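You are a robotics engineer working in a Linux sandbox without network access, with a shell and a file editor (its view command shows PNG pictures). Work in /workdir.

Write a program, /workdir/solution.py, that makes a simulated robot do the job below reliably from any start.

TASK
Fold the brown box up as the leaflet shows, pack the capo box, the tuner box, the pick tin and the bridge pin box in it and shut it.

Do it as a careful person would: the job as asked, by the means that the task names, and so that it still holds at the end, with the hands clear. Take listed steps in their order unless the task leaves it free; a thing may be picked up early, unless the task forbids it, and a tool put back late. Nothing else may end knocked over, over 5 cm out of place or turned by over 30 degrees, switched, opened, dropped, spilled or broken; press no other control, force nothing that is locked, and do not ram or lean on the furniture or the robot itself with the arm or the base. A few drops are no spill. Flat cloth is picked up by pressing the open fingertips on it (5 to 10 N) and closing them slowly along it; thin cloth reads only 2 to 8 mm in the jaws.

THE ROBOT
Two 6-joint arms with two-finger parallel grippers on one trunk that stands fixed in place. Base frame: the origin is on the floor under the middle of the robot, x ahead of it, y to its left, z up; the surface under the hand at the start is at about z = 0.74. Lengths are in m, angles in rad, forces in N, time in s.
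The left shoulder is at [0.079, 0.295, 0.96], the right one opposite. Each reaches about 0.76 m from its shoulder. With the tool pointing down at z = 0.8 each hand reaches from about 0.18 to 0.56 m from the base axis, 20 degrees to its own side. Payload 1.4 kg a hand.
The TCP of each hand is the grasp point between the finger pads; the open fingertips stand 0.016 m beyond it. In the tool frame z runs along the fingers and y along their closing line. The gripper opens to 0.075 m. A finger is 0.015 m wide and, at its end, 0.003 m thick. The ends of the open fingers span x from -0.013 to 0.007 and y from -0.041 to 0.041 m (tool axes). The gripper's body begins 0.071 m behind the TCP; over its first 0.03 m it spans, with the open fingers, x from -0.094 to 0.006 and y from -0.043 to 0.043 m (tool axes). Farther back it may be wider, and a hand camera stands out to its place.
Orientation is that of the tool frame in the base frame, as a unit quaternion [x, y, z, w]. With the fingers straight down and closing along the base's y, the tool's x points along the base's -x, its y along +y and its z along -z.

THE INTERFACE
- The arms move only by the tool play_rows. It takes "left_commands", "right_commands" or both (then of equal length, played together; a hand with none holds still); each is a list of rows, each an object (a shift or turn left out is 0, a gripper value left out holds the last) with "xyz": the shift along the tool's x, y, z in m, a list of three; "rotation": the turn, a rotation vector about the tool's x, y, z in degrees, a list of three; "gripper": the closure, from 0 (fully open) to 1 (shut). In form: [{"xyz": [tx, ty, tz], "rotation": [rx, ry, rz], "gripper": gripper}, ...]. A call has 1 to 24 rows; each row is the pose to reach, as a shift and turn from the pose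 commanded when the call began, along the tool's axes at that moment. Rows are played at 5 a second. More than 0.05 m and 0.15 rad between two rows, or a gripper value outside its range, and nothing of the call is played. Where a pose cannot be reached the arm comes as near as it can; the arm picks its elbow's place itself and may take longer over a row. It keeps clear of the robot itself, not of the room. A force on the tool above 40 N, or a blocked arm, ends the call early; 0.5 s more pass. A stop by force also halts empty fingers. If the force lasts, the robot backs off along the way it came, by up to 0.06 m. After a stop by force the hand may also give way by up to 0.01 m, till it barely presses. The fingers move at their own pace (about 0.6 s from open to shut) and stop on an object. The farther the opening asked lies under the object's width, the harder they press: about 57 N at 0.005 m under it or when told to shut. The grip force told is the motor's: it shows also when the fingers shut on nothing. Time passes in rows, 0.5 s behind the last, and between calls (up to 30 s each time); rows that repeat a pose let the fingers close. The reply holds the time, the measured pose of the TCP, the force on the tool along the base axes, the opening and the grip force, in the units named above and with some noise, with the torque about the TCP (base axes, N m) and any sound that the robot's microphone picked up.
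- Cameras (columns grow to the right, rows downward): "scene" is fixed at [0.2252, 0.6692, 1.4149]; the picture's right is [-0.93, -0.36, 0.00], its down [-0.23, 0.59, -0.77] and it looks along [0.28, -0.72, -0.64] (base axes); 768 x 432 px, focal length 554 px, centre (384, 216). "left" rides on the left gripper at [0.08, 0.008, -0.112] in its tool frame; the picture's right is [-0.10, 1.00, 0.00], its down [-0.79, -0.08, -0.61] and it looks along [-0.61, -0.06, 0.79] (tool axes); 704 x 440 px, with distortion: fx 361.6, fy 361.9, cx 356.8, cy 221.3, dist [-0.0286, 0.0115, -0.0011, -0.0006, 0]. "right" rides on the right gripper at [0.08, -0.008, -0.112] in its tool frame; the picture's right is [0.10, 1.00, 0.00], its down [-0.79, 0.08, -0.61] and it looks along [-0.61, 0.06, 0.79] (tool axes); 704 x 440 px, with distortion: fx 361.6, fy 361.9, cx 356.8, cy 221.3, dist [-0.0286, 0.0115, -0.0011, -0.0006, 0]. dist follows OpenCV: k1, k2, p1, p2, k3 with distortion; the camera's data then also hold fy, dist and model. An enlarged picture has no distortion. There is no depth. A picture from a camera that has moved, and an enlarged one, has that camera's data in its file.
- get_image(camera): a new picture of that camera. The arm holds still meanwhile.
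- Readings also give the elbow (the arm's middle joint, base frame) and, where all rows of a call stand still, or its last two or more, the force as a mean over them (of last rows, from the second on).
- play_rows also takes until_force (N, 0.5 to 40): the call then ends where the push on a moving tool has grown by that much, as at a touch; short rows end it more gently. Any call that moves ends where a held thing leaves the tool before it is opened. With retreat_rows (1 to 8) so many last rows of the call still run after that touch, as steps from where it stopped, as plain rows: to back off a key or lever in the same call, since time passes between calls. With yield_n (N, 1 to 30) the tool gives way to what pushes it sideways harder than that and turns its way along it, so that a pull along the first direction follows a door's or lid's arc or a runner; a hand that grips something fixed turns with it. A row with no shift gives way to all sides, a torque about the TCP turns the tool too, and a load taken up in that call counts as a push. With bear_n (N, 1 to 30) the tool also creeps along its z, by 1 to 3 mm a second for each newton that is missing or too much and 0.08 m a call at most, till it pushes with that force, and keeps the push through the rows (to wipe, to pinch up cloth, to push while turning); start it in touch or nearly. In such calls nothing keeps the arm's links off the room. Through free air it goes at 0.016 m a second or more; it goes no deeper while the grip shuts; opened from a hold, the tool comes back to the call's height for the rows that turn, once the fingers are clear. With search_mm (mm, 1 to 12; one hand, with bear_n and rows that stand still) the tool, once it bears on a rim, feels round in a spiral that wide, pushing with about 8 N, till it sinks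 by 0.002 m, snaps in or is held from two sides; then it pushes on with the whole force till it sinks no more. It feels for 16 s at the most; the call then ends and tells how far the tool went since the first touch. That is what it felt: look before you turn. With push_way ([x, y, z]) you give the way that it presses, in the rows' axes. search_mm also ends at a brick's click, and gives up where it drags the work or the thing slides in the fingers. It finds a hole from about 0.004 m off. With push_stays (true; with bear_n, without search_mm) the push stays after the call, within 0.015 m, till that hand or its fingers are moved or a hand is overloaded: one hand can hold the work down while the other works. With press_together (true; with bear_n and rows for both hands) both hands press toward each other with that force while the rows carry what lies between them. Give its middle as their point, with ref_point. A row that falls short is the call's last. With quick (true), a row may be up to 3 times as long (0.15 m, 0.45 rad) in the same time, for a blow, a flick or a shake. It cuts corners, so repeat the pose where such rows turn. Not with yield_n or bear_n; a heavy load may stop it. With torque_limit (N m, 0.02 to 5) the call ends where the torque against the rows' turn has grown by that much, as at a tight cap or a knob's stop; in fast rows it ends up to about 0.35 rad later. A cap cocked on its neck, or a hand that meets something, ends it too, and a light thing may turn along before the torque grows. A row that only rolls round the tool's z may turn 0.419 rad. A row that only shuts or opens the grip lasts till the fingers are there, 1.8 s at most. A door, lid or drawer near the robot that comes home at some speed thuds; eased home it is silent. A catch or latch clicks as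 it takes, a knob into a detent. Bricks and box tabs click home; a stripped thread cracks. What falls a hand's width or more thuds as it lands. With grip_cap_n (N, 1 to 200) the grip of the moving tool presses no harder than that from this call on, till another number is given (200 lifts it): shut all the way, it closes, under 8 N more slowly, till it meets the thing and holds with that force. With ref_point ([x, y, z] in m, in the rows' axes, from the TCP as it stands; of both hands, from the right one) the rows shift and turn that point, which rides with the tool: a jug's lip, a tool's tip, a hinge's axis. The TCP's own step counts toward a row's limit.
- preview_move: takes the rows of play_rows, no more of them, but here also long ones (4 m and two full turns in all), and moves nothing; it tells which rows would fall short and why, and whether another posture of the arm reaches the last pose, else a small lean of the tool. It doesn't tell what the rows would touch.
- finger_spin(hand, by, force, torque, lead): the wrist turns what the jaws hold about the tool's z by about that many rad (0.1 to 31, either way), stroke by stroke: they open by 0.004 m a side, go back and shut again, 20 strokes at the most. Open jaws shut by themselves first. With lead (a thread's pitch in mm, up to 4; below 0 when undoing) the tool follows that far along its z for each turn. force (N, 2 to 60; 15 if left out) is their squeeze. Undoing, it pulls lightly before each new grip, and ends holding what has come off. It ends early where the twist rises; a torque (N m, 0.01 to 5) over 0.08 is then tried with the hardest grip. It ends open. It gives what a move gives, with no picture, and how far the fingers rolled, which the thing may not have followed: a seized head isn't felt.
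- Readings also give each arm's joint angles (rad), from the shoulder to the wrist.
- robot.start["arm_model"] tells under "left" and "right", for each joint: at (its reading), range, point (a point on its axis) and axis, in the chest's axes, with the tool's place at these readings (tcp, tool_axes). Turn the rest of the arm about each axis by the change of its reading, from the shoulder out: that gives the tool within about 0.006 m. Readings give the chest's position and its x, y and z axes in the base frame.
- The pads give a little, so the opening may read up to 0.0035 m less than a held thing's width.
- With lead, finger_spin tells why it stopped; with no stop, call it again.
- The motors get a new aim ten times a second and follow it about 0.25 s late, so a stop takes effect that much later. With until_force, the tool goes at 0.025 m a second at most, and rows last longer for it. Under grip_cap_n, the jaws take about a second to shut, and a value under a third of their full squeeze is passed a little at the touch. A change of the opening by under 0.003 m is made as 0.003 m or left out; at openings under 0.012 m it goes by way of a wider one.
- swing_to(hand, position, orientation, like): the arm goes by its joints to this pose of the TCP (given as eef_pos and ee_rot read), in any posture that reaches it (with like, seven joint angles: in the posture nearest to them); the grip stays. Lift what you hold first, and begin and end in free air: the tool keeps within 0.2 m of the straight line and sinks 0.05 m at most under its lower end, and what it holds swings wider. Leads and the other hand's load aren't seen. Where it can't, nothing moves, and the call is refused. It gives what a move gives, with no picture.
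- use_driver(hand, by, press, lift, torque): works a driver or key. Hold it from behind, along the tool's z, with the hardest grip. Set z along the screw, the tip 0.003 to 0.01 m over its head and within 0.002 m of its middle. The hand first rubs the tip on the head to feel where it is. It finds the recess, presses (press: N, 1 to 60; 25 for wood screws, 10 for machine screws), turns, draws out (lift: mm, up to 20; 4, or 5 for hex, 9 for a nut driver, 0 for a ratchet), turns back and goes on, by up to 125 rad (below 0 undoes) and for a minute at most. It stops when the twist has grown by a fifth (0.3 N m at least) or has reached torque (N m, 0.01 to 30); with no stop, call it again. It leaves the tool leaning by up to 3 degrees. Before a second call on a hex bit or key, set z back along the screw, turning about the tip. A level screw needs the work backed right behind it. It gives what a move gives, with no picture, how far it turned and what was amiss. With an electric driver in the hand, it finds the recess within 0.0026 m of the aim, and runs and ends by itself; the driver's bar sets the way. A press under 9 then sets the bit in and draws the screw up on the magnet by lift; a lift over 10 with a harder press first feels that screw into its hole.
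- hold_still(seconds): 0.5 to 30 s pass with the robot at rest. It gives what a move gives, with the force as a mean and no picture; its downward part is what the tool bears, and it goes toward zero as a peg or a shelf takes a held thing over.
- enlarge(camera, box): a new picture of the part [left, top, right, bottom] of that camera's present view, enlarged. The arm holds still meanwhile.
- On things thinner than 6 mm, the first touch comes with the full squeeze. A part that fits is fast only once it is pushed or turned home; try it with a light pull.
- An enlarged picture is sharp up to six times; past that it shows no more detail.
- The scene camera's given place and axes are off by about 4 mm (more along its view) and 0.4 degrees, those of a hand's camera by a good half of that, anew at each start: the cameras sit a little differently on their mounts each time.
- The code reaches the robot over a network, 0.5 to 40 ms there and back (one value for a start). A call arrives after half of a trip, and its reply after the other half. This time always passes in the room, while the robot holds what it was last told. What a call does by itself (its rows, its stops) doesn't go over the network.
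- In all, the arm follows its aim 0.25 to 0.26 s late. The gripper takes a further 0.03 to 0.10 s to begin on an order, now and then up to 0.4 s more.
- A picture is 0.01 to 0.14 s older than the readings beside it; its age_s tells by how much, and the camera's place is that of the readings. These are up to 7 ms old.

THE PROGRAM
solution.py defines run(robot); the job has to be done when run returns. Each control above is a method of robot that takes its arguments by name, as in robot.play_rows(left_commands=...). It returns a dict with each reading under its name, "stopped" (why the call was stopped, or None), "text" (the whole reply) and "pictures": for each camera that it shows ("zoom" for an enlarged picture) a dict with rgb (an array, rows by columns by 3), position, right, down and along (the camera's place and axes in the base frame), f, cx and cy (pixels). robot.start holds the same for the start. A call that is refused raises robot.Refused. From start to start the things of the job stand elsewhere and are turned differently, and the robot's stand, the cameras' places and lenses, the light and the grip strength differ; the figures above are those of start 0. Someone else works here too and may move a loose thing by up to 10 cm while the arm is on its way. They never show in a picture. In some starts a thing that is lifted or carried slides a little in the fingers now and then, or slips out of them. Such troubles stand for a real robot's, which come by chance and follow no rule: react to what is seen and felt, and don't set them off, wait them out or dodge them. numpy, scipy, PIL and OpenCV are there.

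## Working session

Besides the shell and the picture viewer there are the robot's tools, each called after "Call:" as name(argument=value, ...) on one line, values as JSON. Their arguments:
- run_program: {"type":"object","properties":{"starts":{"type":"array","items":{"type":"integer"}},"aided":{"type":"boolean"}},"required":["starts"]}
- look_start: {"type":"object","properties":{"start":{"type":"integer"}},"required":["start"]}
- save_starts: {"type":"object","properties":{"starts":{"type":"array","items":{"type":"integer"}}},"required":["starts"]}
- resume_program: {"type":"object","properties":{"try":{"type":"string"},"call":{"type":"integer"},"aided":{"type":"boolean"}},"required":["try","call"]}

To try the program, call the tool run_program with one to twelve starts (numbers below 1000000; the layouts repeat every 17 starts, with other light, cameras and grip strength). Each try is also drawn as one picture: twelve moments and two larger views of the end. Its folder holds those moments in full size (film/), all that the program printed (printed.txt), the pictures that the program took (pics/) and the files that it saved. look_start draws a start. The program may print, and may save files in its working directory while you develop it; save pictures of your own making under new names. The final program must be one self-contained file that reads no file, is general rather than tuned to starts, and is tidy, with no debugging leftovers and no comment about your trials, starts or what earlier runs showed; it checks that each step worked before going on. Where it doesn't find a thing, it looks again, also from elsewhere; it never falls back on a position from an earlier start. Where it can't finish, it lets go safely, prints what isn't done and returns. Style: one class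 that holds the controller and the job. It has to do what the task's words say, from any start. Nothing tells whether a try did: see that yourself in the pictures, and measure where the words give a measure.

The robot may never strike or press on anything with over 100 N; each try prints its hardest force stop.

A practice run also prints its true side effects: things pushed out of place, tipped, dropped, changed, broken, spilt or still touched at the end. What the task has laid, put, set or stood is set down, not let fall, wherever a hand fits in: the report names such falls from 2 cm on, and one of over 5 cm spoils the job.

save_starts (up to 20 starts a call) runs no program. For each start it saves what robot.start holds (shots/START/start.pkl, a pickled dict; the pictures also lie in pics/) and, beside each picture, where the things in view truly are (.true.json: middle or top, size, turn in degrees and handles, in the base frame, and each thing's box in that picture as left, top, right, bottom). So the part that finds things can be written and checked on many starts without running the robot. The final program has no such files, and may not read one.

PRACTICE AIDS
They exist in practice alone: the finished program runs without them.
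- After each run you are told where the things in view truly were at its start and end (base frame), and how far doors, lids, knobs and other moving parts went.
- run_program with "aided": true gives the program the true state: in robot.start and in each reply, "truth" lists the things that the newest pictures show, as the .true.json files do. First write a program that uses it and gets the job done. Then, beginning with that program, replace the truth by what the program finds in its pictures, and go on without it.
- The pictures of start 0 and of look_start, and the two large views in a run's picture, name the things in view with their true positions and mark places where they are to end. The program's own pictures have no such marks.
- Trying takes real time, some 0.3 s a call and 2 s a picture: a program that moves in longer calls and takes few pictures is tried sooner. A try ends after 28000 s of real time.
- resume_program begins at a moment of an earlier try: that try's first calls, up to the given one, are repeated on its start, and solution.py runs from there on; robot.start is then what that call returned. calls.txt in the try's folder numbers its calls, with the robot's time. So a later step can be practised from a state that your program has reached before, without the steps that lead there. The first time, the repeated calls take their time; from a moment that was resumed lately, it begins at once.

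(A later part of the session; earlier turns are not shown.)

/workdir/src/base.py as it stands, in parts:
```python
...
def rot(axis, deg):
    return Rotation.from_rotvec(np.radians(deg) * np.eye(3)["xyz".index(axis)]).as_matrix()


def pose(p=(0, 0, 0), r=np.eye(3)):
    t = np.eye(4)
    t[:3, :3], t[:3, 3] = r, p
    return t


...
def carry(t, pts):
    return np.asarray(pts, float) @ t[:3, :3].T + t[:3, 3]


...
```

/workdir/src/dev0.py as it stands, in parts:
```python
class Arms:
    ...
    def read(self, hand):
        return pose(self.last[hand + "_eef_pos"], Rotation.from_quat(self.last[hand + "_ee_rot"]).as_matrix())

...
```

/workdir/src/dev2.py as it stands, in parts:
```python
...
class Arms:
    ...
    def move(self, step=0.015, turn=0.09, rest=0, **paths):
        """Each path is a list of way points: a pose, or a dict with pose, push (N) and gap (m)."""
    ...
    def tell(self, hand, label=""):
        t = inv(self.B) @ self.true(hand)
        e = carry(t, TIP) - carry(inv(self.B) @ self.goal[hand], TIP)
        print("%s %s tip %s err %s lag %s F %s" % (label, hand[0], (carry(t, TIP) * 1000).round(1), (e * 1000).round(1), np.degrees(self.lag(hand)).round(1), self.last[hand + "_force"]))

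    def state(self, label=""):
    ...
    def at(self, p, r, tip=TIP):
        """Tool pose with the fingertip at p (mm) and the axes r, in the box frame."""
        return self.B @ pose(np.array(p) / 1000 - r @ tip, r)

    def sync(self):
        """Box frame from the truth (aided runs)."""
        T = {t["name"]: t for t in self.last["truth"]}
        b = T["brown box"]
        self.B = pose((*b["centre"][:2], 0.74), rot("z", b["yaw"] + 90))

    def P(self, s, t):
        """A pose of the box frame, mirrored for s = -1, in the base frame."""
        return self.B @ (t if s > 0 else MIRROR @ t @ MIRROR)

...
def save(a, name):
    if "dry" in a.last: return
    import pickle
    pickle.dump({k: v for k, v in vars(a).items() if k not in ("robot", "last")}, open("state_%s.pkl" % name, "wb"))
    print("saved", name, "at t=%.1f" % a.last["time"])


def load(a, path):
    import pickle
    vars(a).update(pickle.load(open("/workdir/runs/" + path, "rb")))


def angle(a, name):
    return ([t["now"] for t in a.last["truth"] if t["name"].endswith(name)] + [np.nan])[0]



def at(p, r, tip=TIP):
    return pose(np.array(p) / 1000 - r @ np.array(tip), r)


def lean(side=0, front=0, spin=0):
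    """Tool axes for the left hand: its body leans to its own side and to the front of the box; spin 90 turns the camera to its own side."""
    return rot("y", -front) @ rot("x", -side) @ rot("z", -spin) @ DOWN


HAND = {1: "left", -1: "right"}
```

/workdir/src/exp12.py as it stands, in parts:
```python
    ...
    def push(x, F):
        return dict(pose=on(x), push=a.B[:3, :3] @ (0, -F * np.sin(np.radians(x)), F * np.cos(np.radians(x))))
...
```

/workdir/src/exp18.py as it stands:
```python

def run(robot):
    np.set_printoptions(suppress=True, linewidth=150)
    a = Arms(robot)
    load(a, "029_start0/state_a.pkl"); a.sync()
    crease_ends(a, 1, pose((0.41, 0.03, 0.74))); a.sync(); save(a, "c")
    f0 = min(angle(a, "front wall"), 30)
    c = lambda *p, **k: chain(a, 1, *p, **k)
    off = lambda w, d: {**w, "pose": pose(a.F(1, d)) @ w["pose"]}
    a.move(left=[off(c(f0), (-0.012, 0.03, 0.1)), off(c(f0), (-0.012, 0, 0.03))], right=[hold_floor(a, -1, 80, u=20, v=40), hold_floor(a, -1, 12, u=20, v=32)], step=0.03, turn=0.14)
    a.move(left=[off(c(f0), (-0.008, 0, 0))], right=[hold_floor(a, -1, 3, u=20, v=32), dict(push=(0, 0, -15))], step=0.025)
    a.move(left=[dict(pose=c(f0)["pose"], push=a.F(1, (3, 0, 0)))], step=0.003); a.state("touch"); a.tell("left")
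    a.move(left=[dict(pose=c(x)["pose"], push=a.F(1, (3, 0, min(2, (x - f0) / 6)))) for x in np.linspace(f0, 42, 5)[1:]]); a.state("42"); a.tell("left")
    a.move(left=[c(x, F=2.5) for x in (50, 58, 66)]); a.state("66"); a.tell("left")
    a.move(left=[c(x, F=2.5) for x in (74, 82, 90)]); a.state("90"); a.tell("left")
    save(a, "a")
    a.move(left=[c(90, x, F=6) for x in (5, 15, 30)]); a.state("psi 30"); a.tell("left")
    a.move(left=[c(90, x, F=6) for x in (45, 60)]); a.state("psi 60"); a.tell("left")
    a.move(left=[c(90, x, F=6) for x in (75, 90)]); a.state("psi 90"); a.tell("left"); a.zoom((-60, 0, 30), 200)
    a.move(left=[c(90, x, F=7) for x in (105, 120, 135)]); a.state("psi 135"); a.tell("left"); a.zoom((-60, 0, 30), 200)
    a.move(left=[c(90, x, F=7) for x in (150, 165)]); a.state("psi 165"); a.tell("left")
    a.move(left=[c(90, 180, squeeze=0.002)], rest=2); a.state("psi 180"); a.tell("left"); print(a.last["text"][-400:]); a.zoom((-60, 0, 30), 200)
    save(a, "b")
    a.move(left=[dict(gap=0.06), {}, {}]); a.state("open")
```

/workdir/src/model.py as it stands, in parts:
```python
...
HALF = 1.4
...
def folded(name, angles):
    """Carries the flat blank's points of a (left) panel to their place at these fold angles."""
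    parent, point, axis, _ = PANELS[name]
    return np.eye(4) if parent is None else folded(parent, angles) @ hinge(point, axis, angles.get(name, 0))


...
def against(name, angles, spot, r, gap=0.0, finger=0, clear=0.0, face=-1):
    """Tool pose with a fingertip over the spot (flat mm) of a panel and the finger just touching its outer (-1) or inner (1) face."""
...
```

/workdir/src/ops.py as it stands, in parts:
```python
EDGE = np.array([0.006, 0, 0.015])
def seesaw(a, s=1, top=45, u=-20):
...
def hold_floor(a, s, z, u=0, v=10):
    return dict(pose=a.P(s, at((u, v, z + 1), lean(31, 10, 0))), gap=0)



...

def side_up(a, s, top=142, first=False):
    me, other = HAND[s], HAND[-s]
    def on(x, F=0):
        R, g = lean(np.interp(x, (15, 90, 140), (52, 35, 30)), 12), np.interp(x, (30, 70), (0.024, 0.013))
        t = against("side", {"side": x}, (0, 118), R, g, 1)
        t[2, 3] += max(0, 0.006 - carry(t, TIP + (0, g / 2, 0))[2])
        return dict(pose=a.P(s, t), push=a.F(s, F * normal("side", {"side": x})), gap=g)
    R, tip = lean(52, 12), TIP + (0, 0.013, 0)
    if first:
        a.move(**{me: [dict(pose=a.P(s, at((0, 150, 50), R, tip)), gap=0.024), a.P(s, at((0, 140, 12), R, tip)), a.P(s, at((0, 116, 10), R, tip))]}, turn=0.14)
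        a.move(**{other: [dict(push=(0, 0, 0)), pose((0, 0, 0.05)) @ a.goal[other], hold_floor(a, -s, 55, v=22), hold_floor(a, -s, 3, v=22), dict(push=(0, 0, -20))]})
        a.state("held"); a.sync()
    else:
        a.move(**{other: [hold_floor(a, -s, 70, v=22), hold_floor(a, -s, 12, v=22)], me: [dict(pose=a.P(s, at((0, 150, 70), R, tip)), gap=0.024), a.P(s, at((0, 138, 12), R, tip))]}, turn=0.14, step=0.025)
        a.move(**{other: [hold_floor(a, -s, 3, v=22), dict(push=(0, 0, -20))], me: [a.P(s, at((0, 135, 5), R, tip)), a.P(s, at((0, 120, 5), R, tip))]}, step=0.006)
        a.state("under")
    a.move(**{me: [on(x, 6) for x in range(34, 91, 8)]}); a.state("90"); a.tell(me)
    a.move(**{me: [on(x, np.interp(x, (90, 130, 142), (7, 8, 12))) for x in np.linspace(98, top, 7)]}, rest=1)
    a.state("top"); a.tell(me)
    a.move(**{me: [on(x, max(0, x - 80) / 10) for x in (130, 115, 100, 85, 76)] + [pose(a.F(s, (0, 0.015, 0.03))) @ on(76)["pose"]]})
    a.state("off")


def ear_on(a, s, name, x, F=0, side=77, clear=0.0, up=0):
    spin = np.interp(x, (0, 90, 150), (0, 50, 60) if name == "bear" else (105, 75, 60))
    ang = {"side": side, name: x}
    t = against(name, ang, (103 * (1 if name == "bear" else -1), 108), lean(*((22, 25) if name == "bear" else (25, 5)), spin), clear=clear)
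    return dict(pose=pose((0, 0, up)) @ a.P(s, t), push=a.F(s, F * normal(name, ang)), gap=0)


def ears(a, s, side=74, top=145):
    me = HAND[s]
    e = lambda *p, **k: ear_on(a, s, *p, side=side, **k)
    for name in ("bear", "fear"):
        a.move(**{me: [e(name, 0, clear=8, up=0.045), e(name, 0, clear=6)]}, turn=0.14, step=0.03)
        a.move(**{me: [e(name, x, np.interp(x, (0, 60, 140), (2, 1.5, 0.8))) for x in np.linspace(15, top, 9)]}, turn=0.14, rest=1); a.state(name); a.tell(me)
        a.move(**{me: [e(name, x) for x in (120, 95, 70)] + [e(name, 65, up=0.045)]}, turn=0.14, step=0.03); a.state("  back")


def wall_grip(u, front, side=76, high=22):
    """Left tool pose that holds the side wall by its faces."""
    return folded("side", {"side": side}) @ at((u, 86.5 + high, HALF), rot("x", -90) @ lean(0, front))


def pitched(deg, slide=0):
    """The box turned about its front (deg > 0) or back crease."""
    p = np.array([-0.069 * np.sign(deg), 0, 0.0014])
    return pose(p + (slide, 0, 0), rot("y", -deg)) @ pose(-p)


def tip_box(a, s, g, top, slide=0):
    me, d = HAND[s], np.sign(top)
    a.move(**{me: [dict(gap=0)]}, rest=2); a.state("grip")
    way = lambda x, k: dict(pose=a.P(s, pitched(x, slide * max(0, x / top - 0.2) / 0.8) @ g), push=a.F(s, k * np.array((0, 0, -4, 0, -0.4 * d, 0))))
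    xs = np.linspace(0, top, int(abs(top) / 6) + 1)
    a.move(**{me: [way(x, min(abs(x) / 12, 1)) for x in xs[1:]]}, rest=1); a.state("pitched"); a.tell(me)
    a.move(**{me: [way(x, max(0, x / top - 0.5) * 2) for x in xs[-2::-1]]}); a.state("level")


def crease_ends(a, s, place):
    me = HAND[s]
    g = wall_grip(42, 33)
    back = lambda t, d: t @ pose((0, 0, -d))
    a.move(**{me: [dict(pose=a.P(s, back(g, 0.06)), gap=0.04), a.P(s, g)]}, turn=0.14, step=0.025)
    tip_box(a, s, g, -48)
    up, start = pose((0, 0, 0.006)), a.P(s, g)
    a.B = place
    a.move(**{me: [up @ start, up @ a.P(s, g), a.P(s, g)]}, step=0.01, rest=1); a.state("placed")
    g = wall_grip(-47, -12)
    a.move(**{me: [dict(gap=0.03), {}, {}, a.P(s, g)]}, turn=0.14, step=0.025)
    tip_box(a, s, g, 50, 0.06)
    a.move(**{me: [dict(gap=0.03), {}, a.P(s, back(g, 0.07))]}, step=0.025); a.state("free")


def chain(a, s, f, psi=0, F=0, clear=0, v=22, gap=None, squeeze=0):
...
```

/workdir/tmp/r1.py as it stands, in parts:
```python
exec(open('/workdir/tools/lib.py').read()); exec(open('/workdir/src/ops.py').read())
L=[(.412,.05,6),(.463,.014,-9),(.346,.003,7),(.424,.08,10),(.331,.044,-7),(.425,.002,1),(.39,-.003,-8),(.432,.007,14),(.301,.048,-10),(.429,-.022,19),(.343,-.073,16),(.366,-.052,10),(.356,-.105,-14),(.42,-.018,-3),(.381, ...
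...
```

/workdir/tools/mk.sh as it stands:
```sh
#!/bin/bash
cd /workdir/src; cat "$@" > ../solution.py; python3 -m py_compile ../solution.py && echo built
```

View /workdir/tmp/a.png

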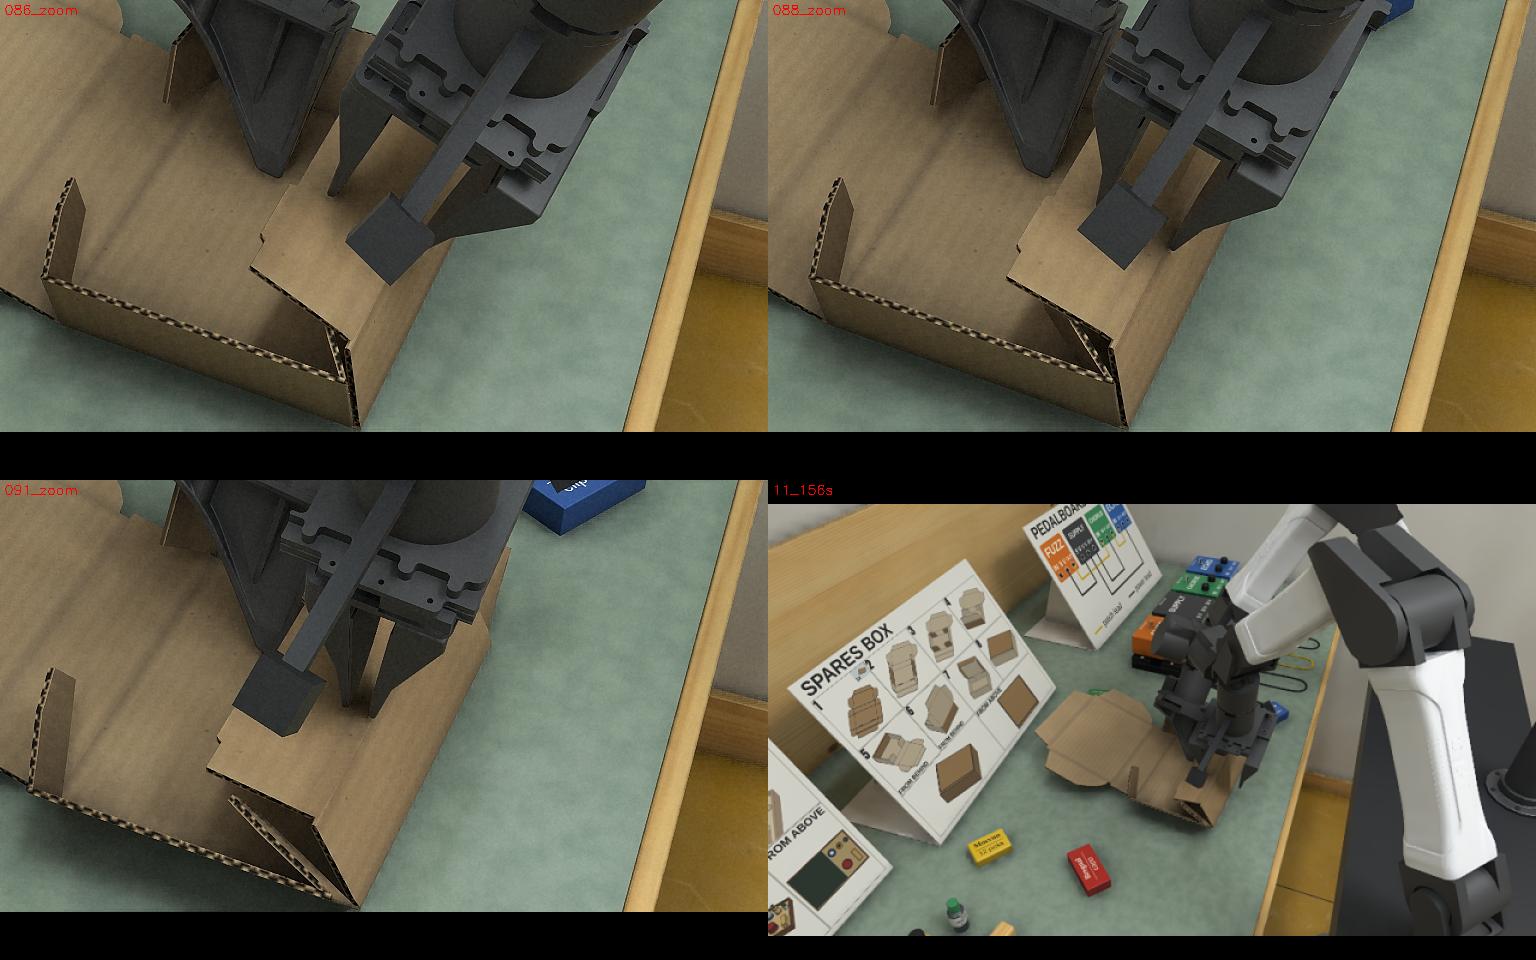

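```bash
cd /workdir; python3 - <<'E'
s=open('src/ops.py').read()
i=s.index('''    a.move(**{me: [on(x, 6) for x in range(34, 91, 8)]})'''); j=s.index('def ear_on')
s=s[:i]+'''    a.move(**{me: [on(x, 5) for x in range(34, 91, 8)] + [on(x, np.interp(x, (90, 130, 142), (5, 7, 11))) for x in np.linspace(98, 142, 5)]}, rest=1)
    a.state("top"); a.tell(me)
    for x, F in tops:
        a.move(**{me: [on(x, F)]}, rest=1); a.state("top %d" % x); a.tell(me)
    a.move(**{me: [on(x, max(0, x - 90) / 10) for x in (130, 115, 100, 88)] + [pose(a.F(s, (0, 0.015, 0.03))) @ on(85)["pose"]]})
    a.state("off")


'''+s[j:]
s=s.replace("def side_up(a, s, top=142, first=False)","def side_up(a, s, tops, first=False)").replace("(15, 90, 140), (52, 35, 30)","(15, 90, 140, 160), (52, 35, 30, 22)")
i=s.index('def ears'); j=s.index('def wall_grip')
s=s[:i]+'''def ears(a, s, side=85, top=125, x0=-35):
    me = HAND[s]
    e = lambda *p, **k: ear_on(a, s, *p, side=side, **k)
    for name in ("bear", "fear"):
        a.move(**{me: [e(name, x0, clear=10, up=0.045), e(name, x0, clear=8)]}, turn=0.14, step=0.03)
        a.move(**{me: [e(name, x, np.interp(x, (-30, 20, 60, 140), (0.5, 1.5, 1.2, 0.8))) for x in np.linspace(x0 + 15, top, 10)]}, turn=0.14, rest=1); a.state(name)
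        a.move(**{me: [e(name, x) for x in (100, 80, 60)] + [e(name, 55, up=0.045)]}, turn=0.14, step=0.03); a.state("  back")


'''+s[j:]
i=s.index('''    g = wall_grip(-47, -12)'''); j=s.index('''    a.move(**{me: [dict(gap=0.03), {}, a.P(s, back(g, 0.07))]}''')
s=s[:i]+s[j:]
open('src/ops.py','w').write(s)
open('src/exp20.py','w').write('''
def run(robot):
    np.set_printoptions(suppress=True, linewidth=150)
    a = Arms(robot)
    a.sync()
    seesaw(a)
    if not angle(a, "right side") > 4: return
    side_up(a, 1, [(150, 16), (156, 22)], first=True)
    a.move(left=[a.P(1, at((0, 100, 90), lean(30, 10, 40)))], right=[dict(push=(0, 0, 0)), hold_floor(a, -1, 80, v=100)], step=0.025)
    a.sync()
    side_up(a, -1, [(150, 16), (156, 22), (162, 27), (168, 30)])
    save(a, "a")
''')
E
tools/mk.sh base.py model.py dev2.py ops.py exp20.py; python3 tools/dryall.py 0 | tail -8
```

```text
built
off              56 |   90 |   74  t=40
under           108 |   52 |   64  t=49
top              62 |   60 |  109  t=53
top 150          58 |   58 |  100  t=54
top 156          55 |   56 |   90  t=56
top 162          53 |   54 |   79  t=57
top 168          51 |   54 |   73  t=58
off              52 |   55 |   83  t=63
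```

Call:
run_program(starts=[0], aided=true)

```text
start 0: the program ran to its end; ended at 63 s after 24 calls; force stops 0; side effects: spares box is still touched; picture: runs/035_start0/film.png
truly, at the start (base frame, m): brown box middle [0.412, 0.05, 0.741], turned -84.0 degrees; capo box middle [0.492, 0.26, 0.749], turned -39.0 degrees; brown box inside top [0.414, 0.05, 0.743], turned -84.0 degrees; tuner box middle [0.325, -0.184, 0.749], turned -121.0 degrees; pick tin middle [0.646, 0.278, 0.748], turned -124.0 degrees; bridge pin box middle [0.654, -0.116, 0.748], turned 15.0 degrees; brown box left front ear middle [0.306, 0.148, 0.741], turned to -0.0 degrees (shut 90.0, open 0.0); brown box left side middle [0.4, 0.159, 0.741], turned to 0.0 degrees (shut 90.0, open 0.0); brown box left back ear middle [0.491, 0.169, 0.741], turned to 0.0 degrees (shut 90.0, open 0.0); brown box front wall middle [0.321, 0.04, 0.741], turned to -0.0 degrees (shut 90.0, open 0.0); patch lead middle [0.353, -0.4, 0.743]; power lead middle [0.353, -0.488, 0.743]; brown box wall top middle [0.295, 0.037, 0.741], turned to -0.0 degrees (shut 90.0, open 0.0); brown box inner wall middle [0.27, 0.034, 0.741], turned to 0.0 degrees (shut 90.0, open 0.0); power lead middle [0.353, -0.312, 0.743]; brown box back wall middle [0.503, 0.06, 0.741], turned to -0.0 degrees (shut 90.0, open 0.0)
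truly, at the end (base frame, m): brown box middle [0.412, 0.049, 0.741], turned -84.0 degrees; capo box middle [0.492, 0.26, 0.749], turned -39.0 degrees; brown box inside top [0.414, 0.049, 0.743], turned -84.0 degrees; tuner box middle [0.325, -0.184, 0.749], turned -121.0 degrees; pick tin middle [0.646, 0.278, 0.748], turned -124.0 degrees; bridge pin box middle [0.654, -0.116, 0.748], turned 15.0 degrees; brown box left side middle [0.402, 0.137, 0.764], turned to 84.4 degrees (shut 90.0, open 0.0); brown box right side middle [0.422, -0.036, 0.764], turned to 92.7 degrees (shut 90.0, open 0.0); brown box front wall middle [0.321, 0.039, 0.742], turned to 0.1 degrees (shut 90.0, open 0.0); brown box right front ear middle [0.337, -0.065, 0.765], turned to -41.7 degrees (shut 90.0, open 0.0); brown box back wall middle [0.503, 0.059, 0.742], turned to 0.1 degrees (shut 90.0, open 0.0); brown box right back ear middle [0.508, -0.043, 0.765], turned to -41.7 degrees (shut 90.0, open 0.0); brown box left back ear middle [0.49, 0.157, 0.763], turned to -22.2 degrees (shut 90.0, open 0.0); brown box left front ear middle [0.31, 0.137, 0.763], turned to -22.2 degrees (shut 90.0, open 0.0); brown box wall top middle [0.295, 0.036, 0.742], turned to -0.0 degrees (shut 90.0, open 0.0); brown box inner wall middle [0.27, 0.033, 0.742], turned to -0.0 degrees (shut 90.0, open 0.0)
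truly, parts that move: brown box left front ear turns from 90 (shut) to 0 (open) degrees: -0 at the start, -34.7 to -0 on the way, -22.2 at the end; brown box left side turns from 90 (shut) to 0 (open) degrees: 0 at the start, 0 to 148.9 on the way, 84.4 at the end; brown box left back ear turns from 90 (shut) to 0 (open) degrees: 0 at the start, -34.7 to 0 on the way, -22.2 at the end; brown box front wall turns from 90 (shut) to 0 (open) degrees: -0 at the start, -0 to 3.2 on the way, 0.1 at the end; brown box wall top turns from 90 (shut) to 0 (open) degrees: -0 at the start, -0 to -0 on the way, -0 at the end; brown box inner wall turns from 90 (shut) to 0 (open) degrees: 0 at the start, 0 to 0 on the way, -0 at the end; brown box back wall turns from 90 (shut) to 0 (open) degrees: -0 at the start, -0 to 12.1 on the way, 0.1 at the end; brown box right side turns from 90 (shut) to 0 (open) degrees: 0 at the start, 0 to 161.2 on the way, 92.7 at the end
seesaw top t=12 box [0.414, 0.028, 0.799] -83.0 tilt 42 bw=12 fw=3 ls=11 rs=41
 l tip [-16.3  28.8 148.1] err [-2.6 -0.5 -3.8] lag [ 1.9  1.9 -1.5 -5.9 -5.4  3.7] F [-2.7, 9.8, 3.8]
seesaw back t=14 box [0.413, 0.043, 0.773] -84.0 tilt 22 bw=5 fw=3 ls=4 rs=22
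seesaw t=16 box [0.413, 0.049, 0.751] -84.0 tilt 6 fw=2 ls=1 rs=6
held t=29 box [0.412, 0.049, 0.741] -84.0 tilt 0 fw=1 ls=17 rs=12
top t=34 box [0.412, 0.049, 0.741] -84.0 tilt 0 lbe=-7 lfe=-7 ls=138 rs=13
 l tip [-3.7 56.2 25.3] err [-2.9 -0.5 -1. ] lag [ 1.5  2.2  0.1 -0.4 -0.4  0.7] F [-2.2, 5.9, 8.4]
top 150 t=35 box [0.412, 0.049, 0.741] -84.0 tilt 0 lbe=-18 lfe=-18 ls=143 rs=13
 l tip [-3.5 53.8 22.6] err [-2.8  0.1  0.1] lag [ 2.   3.6  1.  -0.3  0.3  0.8] F [-1.2, 6.5, 12.6]
top 156 t=36 box [0.412, 0.049, 0.741] -84.0 tilt 0 lbe=-35 lfe=-35 ls=149 rs=13
 l tip [-3.9 52.  18.7] err [-3.3  0.2 -0.7] lag [2.1 5.  2.1 0.3 1.1 0.6] F [-1.1, 8.1, 19.7]
off t=40 box [0.412, 0.049, 0.741] -84.0 tilt 0 lbe=-22 lfe=-22 ls=84 rs=13
under t=49 box [0.412, 0.049, 0.741] -84.0 tilt 0 lbe=-22 lfe=-22 ls=84 rs=18
top t=53 box [0.412, 0.049, 0.741] -84.0 tilt 0 lbe=-22 lfe=-22 ls=84 rbe=-7 rfe=-8 rs=139
 r tip [ -2.4 -56.6  26. ] err [-1.6  0.  -0.3] lag [ 2.   2.7  0.5 -0.8  0.   1. ] F [-2.3, -7.4, 9.4]
top 150 t=54 box [0.412, 0.049, 0.741] -84.0 tilt 0 lbe=-22 lfe=-22 ls=84 rbe=-21 rfe=-21 rs=144
 r tip [ -2.2 -54.   23. ] err [-1.5 -0.3  0.5] lag [ 2.3  4.3  1.5 -0.8  0.4  0.8] F [-1.7, -8.3, 14.8]
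top 156 t=56 box [0.412, 0.049, 0.741] -84.0 tilt 0 lbe=-22 lfe=-22 ls=84 rbe=-44 rfe=-44 rs=152
 r tip [ -2.5 -52.6  18.3] err [-1.8 -0.8 -1.1] lag [ 2.4  6.1  2.5 -0.   1.3  0.8] F [-1.0, -7.4, 19.4]
top 162 t=57 box [0.412, 0.049, 0.741] -84.0 tilt 0 lbe=-22 lfe=-22 ls=84 rbe=-78 rfe=-78 rs=161
 r tip [ -2.3 -51.3  12.6] err [-1.7 -0.9 -3.8] lag [2.2 7.5 3.6 1.6 3.2 0.3] F [0.0, -8.5, 24.8]
top 168 t=58 box [0.412, 0.049, 0.741] -84.0 tilt 0 lbe=-22 lfe=-22 ls=84 rbe=-79 rfe=-79 rs=161
 r tip [ -6.4 -54.3   5.9] err [-5.9 -5.  -7.5] lag [ 1.6  8.7  4.2  3.   5.7 -0.8] F [1.1, -5.9, 29.3]
off t=63 box [0.412, 0.049, 0.741] -84.0 tilt 0 lbe=-22 lfe=-22 ls=84 rbe=-42 rfe=-42 rs=93
saved a at t=62.9
```

```bash
cd /workdir; cat > src/exp21.py <<'E'

def run(robot):
    np.set_printoptions(suppress=True, linewidth=150)
    a = Arms(robot)
    load(a, "035_start0/state_a.pkl"); a.sync()
    ears(a, -1, 90, x0=-45)
    a.move(left=[dict(push=(0, 0, 0)), hold_floor(a, 1, 70, v=50), hold_floor(a, 1, 80, v=120)], right=[{}, {}, hold_floor(a, -1, 80, v=30)], step=0.03, turn=0.14)
    a.move(right=[hold_floor(a, -1, 12, v=22), hold_floor(a, -1, 3, v=22), dict(push=(0, 0, -12))], step=0.025)
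    ears(a, 1, 85, x0=-30)
    a.move(right=[dict(push=(0, 0, 0)), hold_floor(a, -1, 70, v=40), hold_floor(a, -1, 140, v=220)], step=0.03)
    crease_ends(a, 1, pose((0.43, 0.04, 0.74), rot("z", 3))); a.sync()
    save(a, "a")
    c = lambda *p, **k: chain(a, 1, *p, **k)
    off = lambda w, d: {**w, "pose": pose(a.F(1, d)) @ w["pose"]}
    R = lean(8, 9, 90)
    def arc(x, N, T):
        r = 94.5
        return dict(pose=a.P(1, at((-69.1 - r * np.cos(np.radians(x)), 15, r * np.sin(np.radians(x))), R, EDGE + (0, 0.0025, 0))), push=a.F(1, (N, 0, T)), gap=0)
    a.move(left=[off(arc(0, 0, 0), (-0.008, 0.03, 0.1)), off(arc(0, 0, 0), (-0.007, 0, 0.015))], right=[hold_floor(a, -1, 80, u=10, v=40), hold_floor(a, -1, 12, u=10, v=25)], step=0.03, turn=0.14)
    a.move(left=[off(arc(0, 0, 0), (-0.005, 0, 0)), off(arc(0, 0, -3), (-0.005, 0, 0))], right=[hold_floor(a, -1, 3, u=10, v=25), dict(push=(0, 0, -20))], step=0.006); a.tell("left")
    a.move(left=[arc(0, 5, -3)], step=0.002, rest=1); a.state("touch"); a.tell("left")
    a.move(left=[arc(x, 5 + min(x, 6) / 2, min(x / 3, 2)) for x in (0.5, 2, 4, 7, 10, 14)]); a.state("14"); a.tell("left")
    a.move(left=[arc(x, 8 - (x - 14) / 8, 2) for x in (19, 25, 32, 40)]); a.state("40"); a.tell("left")
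    save(a, "b")
E
sed -i 's/def wall_grip(u, front, side=76/def wall_grip(u, front, side=84/' src/ops.py
tools/mk.sh base.py model.py dev2.py ops.py exp21.py; python3 tools/dryall.py 0 | tail -20
```

```text
built
                  0 |    0
bear            273 |   36 |   90  t=8
  back          286 |   33 |  210  t=9
fear            258 |   42 |   79  t=15
  back          259 |   77 |  109  t=17
bear             27 |   33 |   68  t=30
  back           42 |   66 |  176  t=32
fear             44 |   48 |   58  t=37
  back           53 |   68 |   85  t=39
grip             85 |   51 |   44  t=47
pitched         265 |   -3 |  100  t=51
level           264 |    3 |   99  t=55
placed          255 |   90 |  100  t=57
free            255 |   91 |   79  t=58
touch            42 |   46 |    3  t=67
14               38 |   86 |   22  t=68
40               35 |   90 |   36  t=70
```

Call:
resume_program(try="035_start0", call=24, aided=true)

```text
start 0: the program ran to its end; ended at 133 s after 27 calls; force stops 0; side effects: spares box is still touched; picture: runs/036_start0/film.png
truly, at the start (base frame, m): brown box middle [0.412, 0.05, 0.741], turned -84.0 degrees; capo box middle [0.492, 0.26, 0.749], turned -39.0 degrees; brown box inside top [0.414, 0.05, 0.743], turned -84.0 degrees; tuner box middle [0.325, -0.184, 0.749], turned -121.0 degrees; pick tin middle [0.646, 0.278, 0.748], turned -124.0 degrees; bridge pin box middle [0.654, -0.116, 0.748], turned 15.0 degrees; brown box left front ear middle [0.306, 0.148, 0.741], turned to -0.0 degrees (shut 90.0, open 0.0); brown box left side middle [0.4, 0.159, 0.741], turned to 0.0 degrees (shut 90.0, open 0.0); brown box left back ear middle [0.491, 0.169, 0.741], turned to 0.0 degrees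 (shut 90.0, open 0.0); brown box front wall middle [0.321, 0.04, 0.741], turned to -0.0 degrees (shut 90.0, open 0.0); patch lead middle [0.353, -0.4, 0.743]; power lead middle [0.353, -0.488, 0.743]; brown box wall top middle [0.295, 0.037, 0.741], turned to -0.0 degrees (shut 90.0, open 0.0); brown box inner wall middle [0.27, 0.034, 0.741], turned to 0.0 degrees (shut 90.0, open 0.0); power lead middle [0.353, -0.312, 0.743]; brown box back wall middle [0.503, 0.06, 0.741], turned to -0.0 degrees (shut 90.0, open 0.0)
truly, at the end (base frame, m): brown box middle [0.427, 0.041, 0.741], turned -87.0 degrees; capo box middle [0.492, 0.26, 0.749], turned -39.0 degrees; brown box inside top [0.428, 0.041, 0.743], turned -87.0 degrees; pick tin middle [0.646, 0.278, 0.748], turned -124.0 degrees; bridge pin box middle [0.654, -0.116, 0.748], turned 15.0 degrees; brown box right side middle [0.432, -0.051, 0.763], turned to 74.8 degrees (shut 90.0, open 0.0); brown box right back ear middle [0.515, -0.028, 0.768], turned to 45.4 degrees (shut 90.0, open 0.0); brown box wall top middle [0.309, 0.034, 0.742], turned to 0.2 degrees (shut 90.0, open 0.0); brown box inner wall middle [0.284, 0.033, 0.742], turned to 0.3 degrees (shut 90.0, open 0.0); brown box back wall middle [0.518, 0.047, 0.743], turned to 4.1 degrees (shut 90.0, open 0.0); brown box front wall middle [0.335, 0.036, 0.741], turned to -0.0 degrees (shut 90.0, open 0.0); brown box right front ear middle [0.346, -0.036, 0.769], turned to 46.1 degrees (shut 90.0, open 0.0); brown box left front ear middle [0.34, 0.102, 0.766], turned to 53.2 degrees (shut 90.0, open 0.0); brown box left side middle [0.421, 0.13, 0.764], turned to 84.3 degrees (shut 90.0, open 0.0); brown box left back ear middle [0.503, 0.114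, 0.766], turned to 53.1 degrees (shut 90.0, open 0.0); brown box lid middle [0.603, 0.052, 0.758], turned to 8.1 degrees (shut 90.0, open 0.0)
truly, parts that move: brown box left front ear turns from 90 (shut) to 0 (open) degrees: -0 at the start, -34.7 to 106.1 on the way, 53.2 at the end; brown box left side turns from 90 (shut) to 0 (open) degrees: 0 at the start, 0 to 148.9 on the way, 84.3 at the end; brown box left back ear turns from 90 (shut) to 0 (open) degrees: 0 at the start, -34.7 to 107.2 on the way, 53.1 at the end; brown box front wall turns from 90 (shut) to 0 (open) degrees: -0 at the start, -0 to 8.1 on the way, -0 at the end; brown box wall top turns from 90 (shut) to 0 (open) degrees: -0 at the start, -0 to 6.5 on the way, 0.2 at the end; brown box inner wall turns from 90 (shut) to 0 (open) degrees: 0 at the start, 0 to 5.7 on the way, 0.3 at the end; brown box back wall turns from 90 (shut) to 0 (open) degrees: -0 at the start, -0.2 to 19.5 on the way, 4.1 at the end; brown box right side turns from 90 (shut) to 0 (open) degrees: 0 at the start, 0 to 161.2 on the way, 74.8 at the end
bear t=68 box [0.412, 0.049, 0.741] -84.0 tilt 0 lbe=-22 lfe=-22 ls=84 rbe=93 rlw=1 rs=92
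  back t=70 box [0.412, 0.049, 0.741] -84.0 tilt 0 lbe=-22 lfe=-22 ls=84 rbe=46 rlw=1 rs=92
fear t=76 box [0.412, 0.049, 0.741] -84.0 tilt 0 lbe=-22 lfe=-22 ls=84 rbe=46 rfe=94 rs=92
  back t=78 box [0.412, 0.049, 0.741] -84.0 tilt 0 lbe=-22 lfe=-22 ls=84 rbe=46 rfe=46 rs=91
bear t=92 box [0.412, 0.049, 0.741] -84.0 tilt 0 lbe=107 ls=92 rbe=46 rfe=46 rs=91
  back t=94 box [0.412, 0.049, 0.741] -84.0 tilt 0 lbe=53 ls=85 rbe=46 rfe=46 rs=91
fear t=99 box [0.412, 0.049, 0.741] -84.0 tilt 0 lbe=53 lfe=106 ls=92 rbe=46 rfe=46 rs=91
  back t=101 box [0.412, 0.049, 0.741] -84.0 tilt 0 lbe=53 lfe=53 ls=84 rbe=46 rfe=46 rs=91
grip t=110 box [0.412, 0.049, 0.742] -84.0 tilt 0 lbe=53 lfe=53 ls=84 rbe=46 rs=91
pitched t=114 box [0.438, 0.051, 0.812] -84.0 tilt 46 bw=20 l=27 lbe=56 lfe=53 ls=80 rbe=49 rfe=46 rs=76
 l tip [72.8 88.9 53.4] err [ 5.6  0.1 17.3] lag [ 0.7  3.9  0.7 -0.4  1.4 -1.4] F [-6.2, 3.1, 9.4]
level t=117 box [0.411, 0.049, 0.742] -84.0 tilt 0 bw=5 l=8 lbe=53 lfe=53 ls=84 rbe=45 rs=75
placed t=119 box [0.426, 0.041, 0.741] -86.0 tilt 0 bw=4 l=8 lbe=53 lfe=53 ls=84 rbe=45 rs=75
free t=121 box [0.426, 0.041, 0.741] -86.0 tilt 0 bw=4 lbe=53 lfe=53 ls=84 rbe=45 rs=75
saved a at t=120.9
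 l tip [-172.8    9.5    1.2] err [-1.6 -0.1  0.8] lag [-0.1  0.6  0.4 -0.3 -0.4 -0.1] F [-0.9, 0.4, 1.7]
touch t=129 box [0.426, 0.041, 0.741] -86.0 tilt 0 bw=4 lbe=53 lfe=53 ls=84 rbe=45 rfe=46 rs=75
 l tip [-164.4    9.5    1.5] err [ 1.8 -0.   1.2] lag [-0.9  0.9 -0.8 -2.7  3.4 -1.5] F [-5.5, 2.5, 3.7]
14 t=131 box [0.426, 0.041, 0.741] -87.0 tilt 0 bw=4 fw=8 iw=6 lbe=53 lfe=53 ls=84 rbe=45 rfe=46 rs=75 wt=6
 l tip [-159.3   10.1   24.3] err [4.1 0.6 1. ] lag [-1.6 -1.7 -2.4 -4.3  6.2 -2.7] F [-7.7, 0.4, -1.2]
40 t=133 box [0.427, 0.041, 0.741] -87.0 tilt 0 bw=4 lbe=53 lfe=53 ls=84 rbe=45 rfe=46 rs=75
 l tip [-113.2   -3.3   73.4] err [ 30.9 -12.9  12.3] lag [-0.4 -1.1 -1.1  1.7 -0.8 -0.7] F [-1.2, 0.3, -1.2]
saved b at t=132.6
```

```bash
cd /workdir; python3 - <<'E'
s=open('src/ops.py').read()
i=s.index('def tip_box')
s=s[:i]+'''def back_off(t, d):
    return t @ pose((0, 0, -d))


def panel_grip(f, t, i, v=30):
    """Left tool pose that holds the inner wall by its faces."""
    return folded("inner", {"front": f, "top": t, "inner": i}) @ at((-142, v, HALF), rot("y", -90) @ lean(18, 0, 90))


def crease_ends(a, s, place, side=76, top=45):
    me, other = HAND[s], HAND[-s]
    g = wall_grip(42, 33, side)
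    way = lambda x: dict(pose=a.P(s, pitched(-x) @ g), push=a.F(s, min(x / 12, 1) * np.array((0, 0, -4, 0, 0.4, 0))))
    grip = pitched(-top) @ panel_grip(0, 0, 0)
    a.move(**{me: [dict(pose=a.P(s, back_off(g, 0.06)), gap=0.04), a.P(s, g)]}, turn=0.14, step=0.025)
    a.move(**{me: [dict(gap=0)]}, rest=2); a.state("grip")
    a.move(**{me: [way(x) for x in np.linspace(0, top, 8)[1:]]}, rest=1); a.state("pitched"); a.tell(me)
    a.move(**{other: [dict(pose=a.P(-s, pose((0, 0.08, 0)) @ back_off(grip, 0.06)), gap=0.05), a.P(-s, back_off(grip, 0.05)), a.P(-s, grip)]}, turn=0.14, step=0.03)
    a.move(**{other: [dict(gap=0)]}, rest=2); a.state("panel"); print(a.last[other + "_finger_gap"])
    a.move(**{me: [dict(push=np.zeros(6)), dict(gap=0.03), {}, back_off(a.goal[me], 0.06), pose(a.F(s, (0, 0.06, 0))) @ back_off(a.goal[me], 0.08)]}, step=0.025); a.state("handed")
    start = a.goal[other]
    a.B = place
    low = lambda f, t, i, *push: dict(pose=a.P(-s, panel_grip(f, t, i)), push=a.F(-s, np.r_[push, np.zeros(6)][:6]))
    a.move(**{other: [low(0, 13, 32, 0, 0, -4, 0, 0.3)]}, step=0.012); a.state("lowered"); a.tell(other)
    a.move(**{other: [low(0, 14, x, 0, 0, -5, 0, 0.3) for x in (50, 70, 88)]}, rest=1); a.state("inner"); a.tell(other)
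    a.move(**{me: [hold_floor(a, s, 90, u=20, v=70), hold_floor(a, s, 12, u=20, v=28), hold_floor(a, s, 3, u=20, v=28), dict(push=(0, 0, -18))]}, turn=0.14, step=0.025); a.state("held")
    a.move(**{other: [low(x, 10, 88 - x * 0.7, 5 * np.sin(np.radians(x)), 0, 5 * np.cos(np.radians(x))) for x in (5, 15, 30, 45, 60)]}, rest=1); a.state("front"); a.tell(other)
    a.move(**{other: [low(45, 6, 48), low(30, 5, 45), dict(gap=0.04), {}, back_off(low(30, 5, 45)["pose"], 0.04)]}); a.state("free")


def chain(a, s, f, t, i, push=(0, 0), clear=0, v=22, back=0, squeeze=0):
    """The rear finger on the inner wall; the front finger is 'back' mm off the front wall, or shut."""
    ang, total = {"front": f, "top": t, "inner": i}, f + t + i
    front = np.interp(total, (80, 150, 190, 225, 260), (15, 22, 22, 14, 0))
    tip = carry(folded("inner", ang), (-0.150, 0, 0))
    gap = 0 if back is None else (tip[0] + 0.0705 + (tip[2] - 0.015) / np.tan(np.radians(f)) + back / 1000) / np.cos(np.radians(front))
    return dict(pose=a.P(s, against("inner", ang, (-150, v), lean(14, front, 90), gap, 1, clear)), push=a.F(s, (push[0], 0, -push[1])), gap=max(0, gap - squeeze))
'''
open('src/ops.py','w').write(s)
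open('src/exp22.py','w').write('''
def run(robot):
    np.set_printoptions(suppress=True, linewidth=150)
    a = Arms(robot)
    load(a, "029_start0/state_a.pkl"); a.sync()
    crease_ends(a, 1, a.B)
    save(a, "a")
''')
E
tools/mk.sh base.py model.py dev2.py ops.py exp22.py; python3 tools/dryall.py 0 2 10 15| tail -20
```

```text
built
                  0    2   10   15 |    0    2   10   15
grip            422  354  254  199 |   41   41   40   39 |   42   -1   -9    2  t=5
pitched         426  356  262  205 |   11   39   43   19 |   98   30   12   30  t=8
panel           115  115  115  115 |   38   36   22    1 |   53   16   22   26  t=14
handed          126  126  126  126 |    2   31   37   14 |  208  141  115  136  t=17
lowered         196  196  196  130 |   58   33  -14 -141 |  -30  -77  -58 -179  t=20
inner           138  137  157  137 |   58   35  -11  -31 |  -17  -63  -51  -57  t=23
held             29   29   29   29 |   18   50   62   40 |   87   19   -3   15  t=27
front            31   26   25   31 |   17   52   44   43 |  103   38   34   46  t=30
free             47   34   28   34 |   26   63   41   33 |   62    1   -0    9  t=33
```

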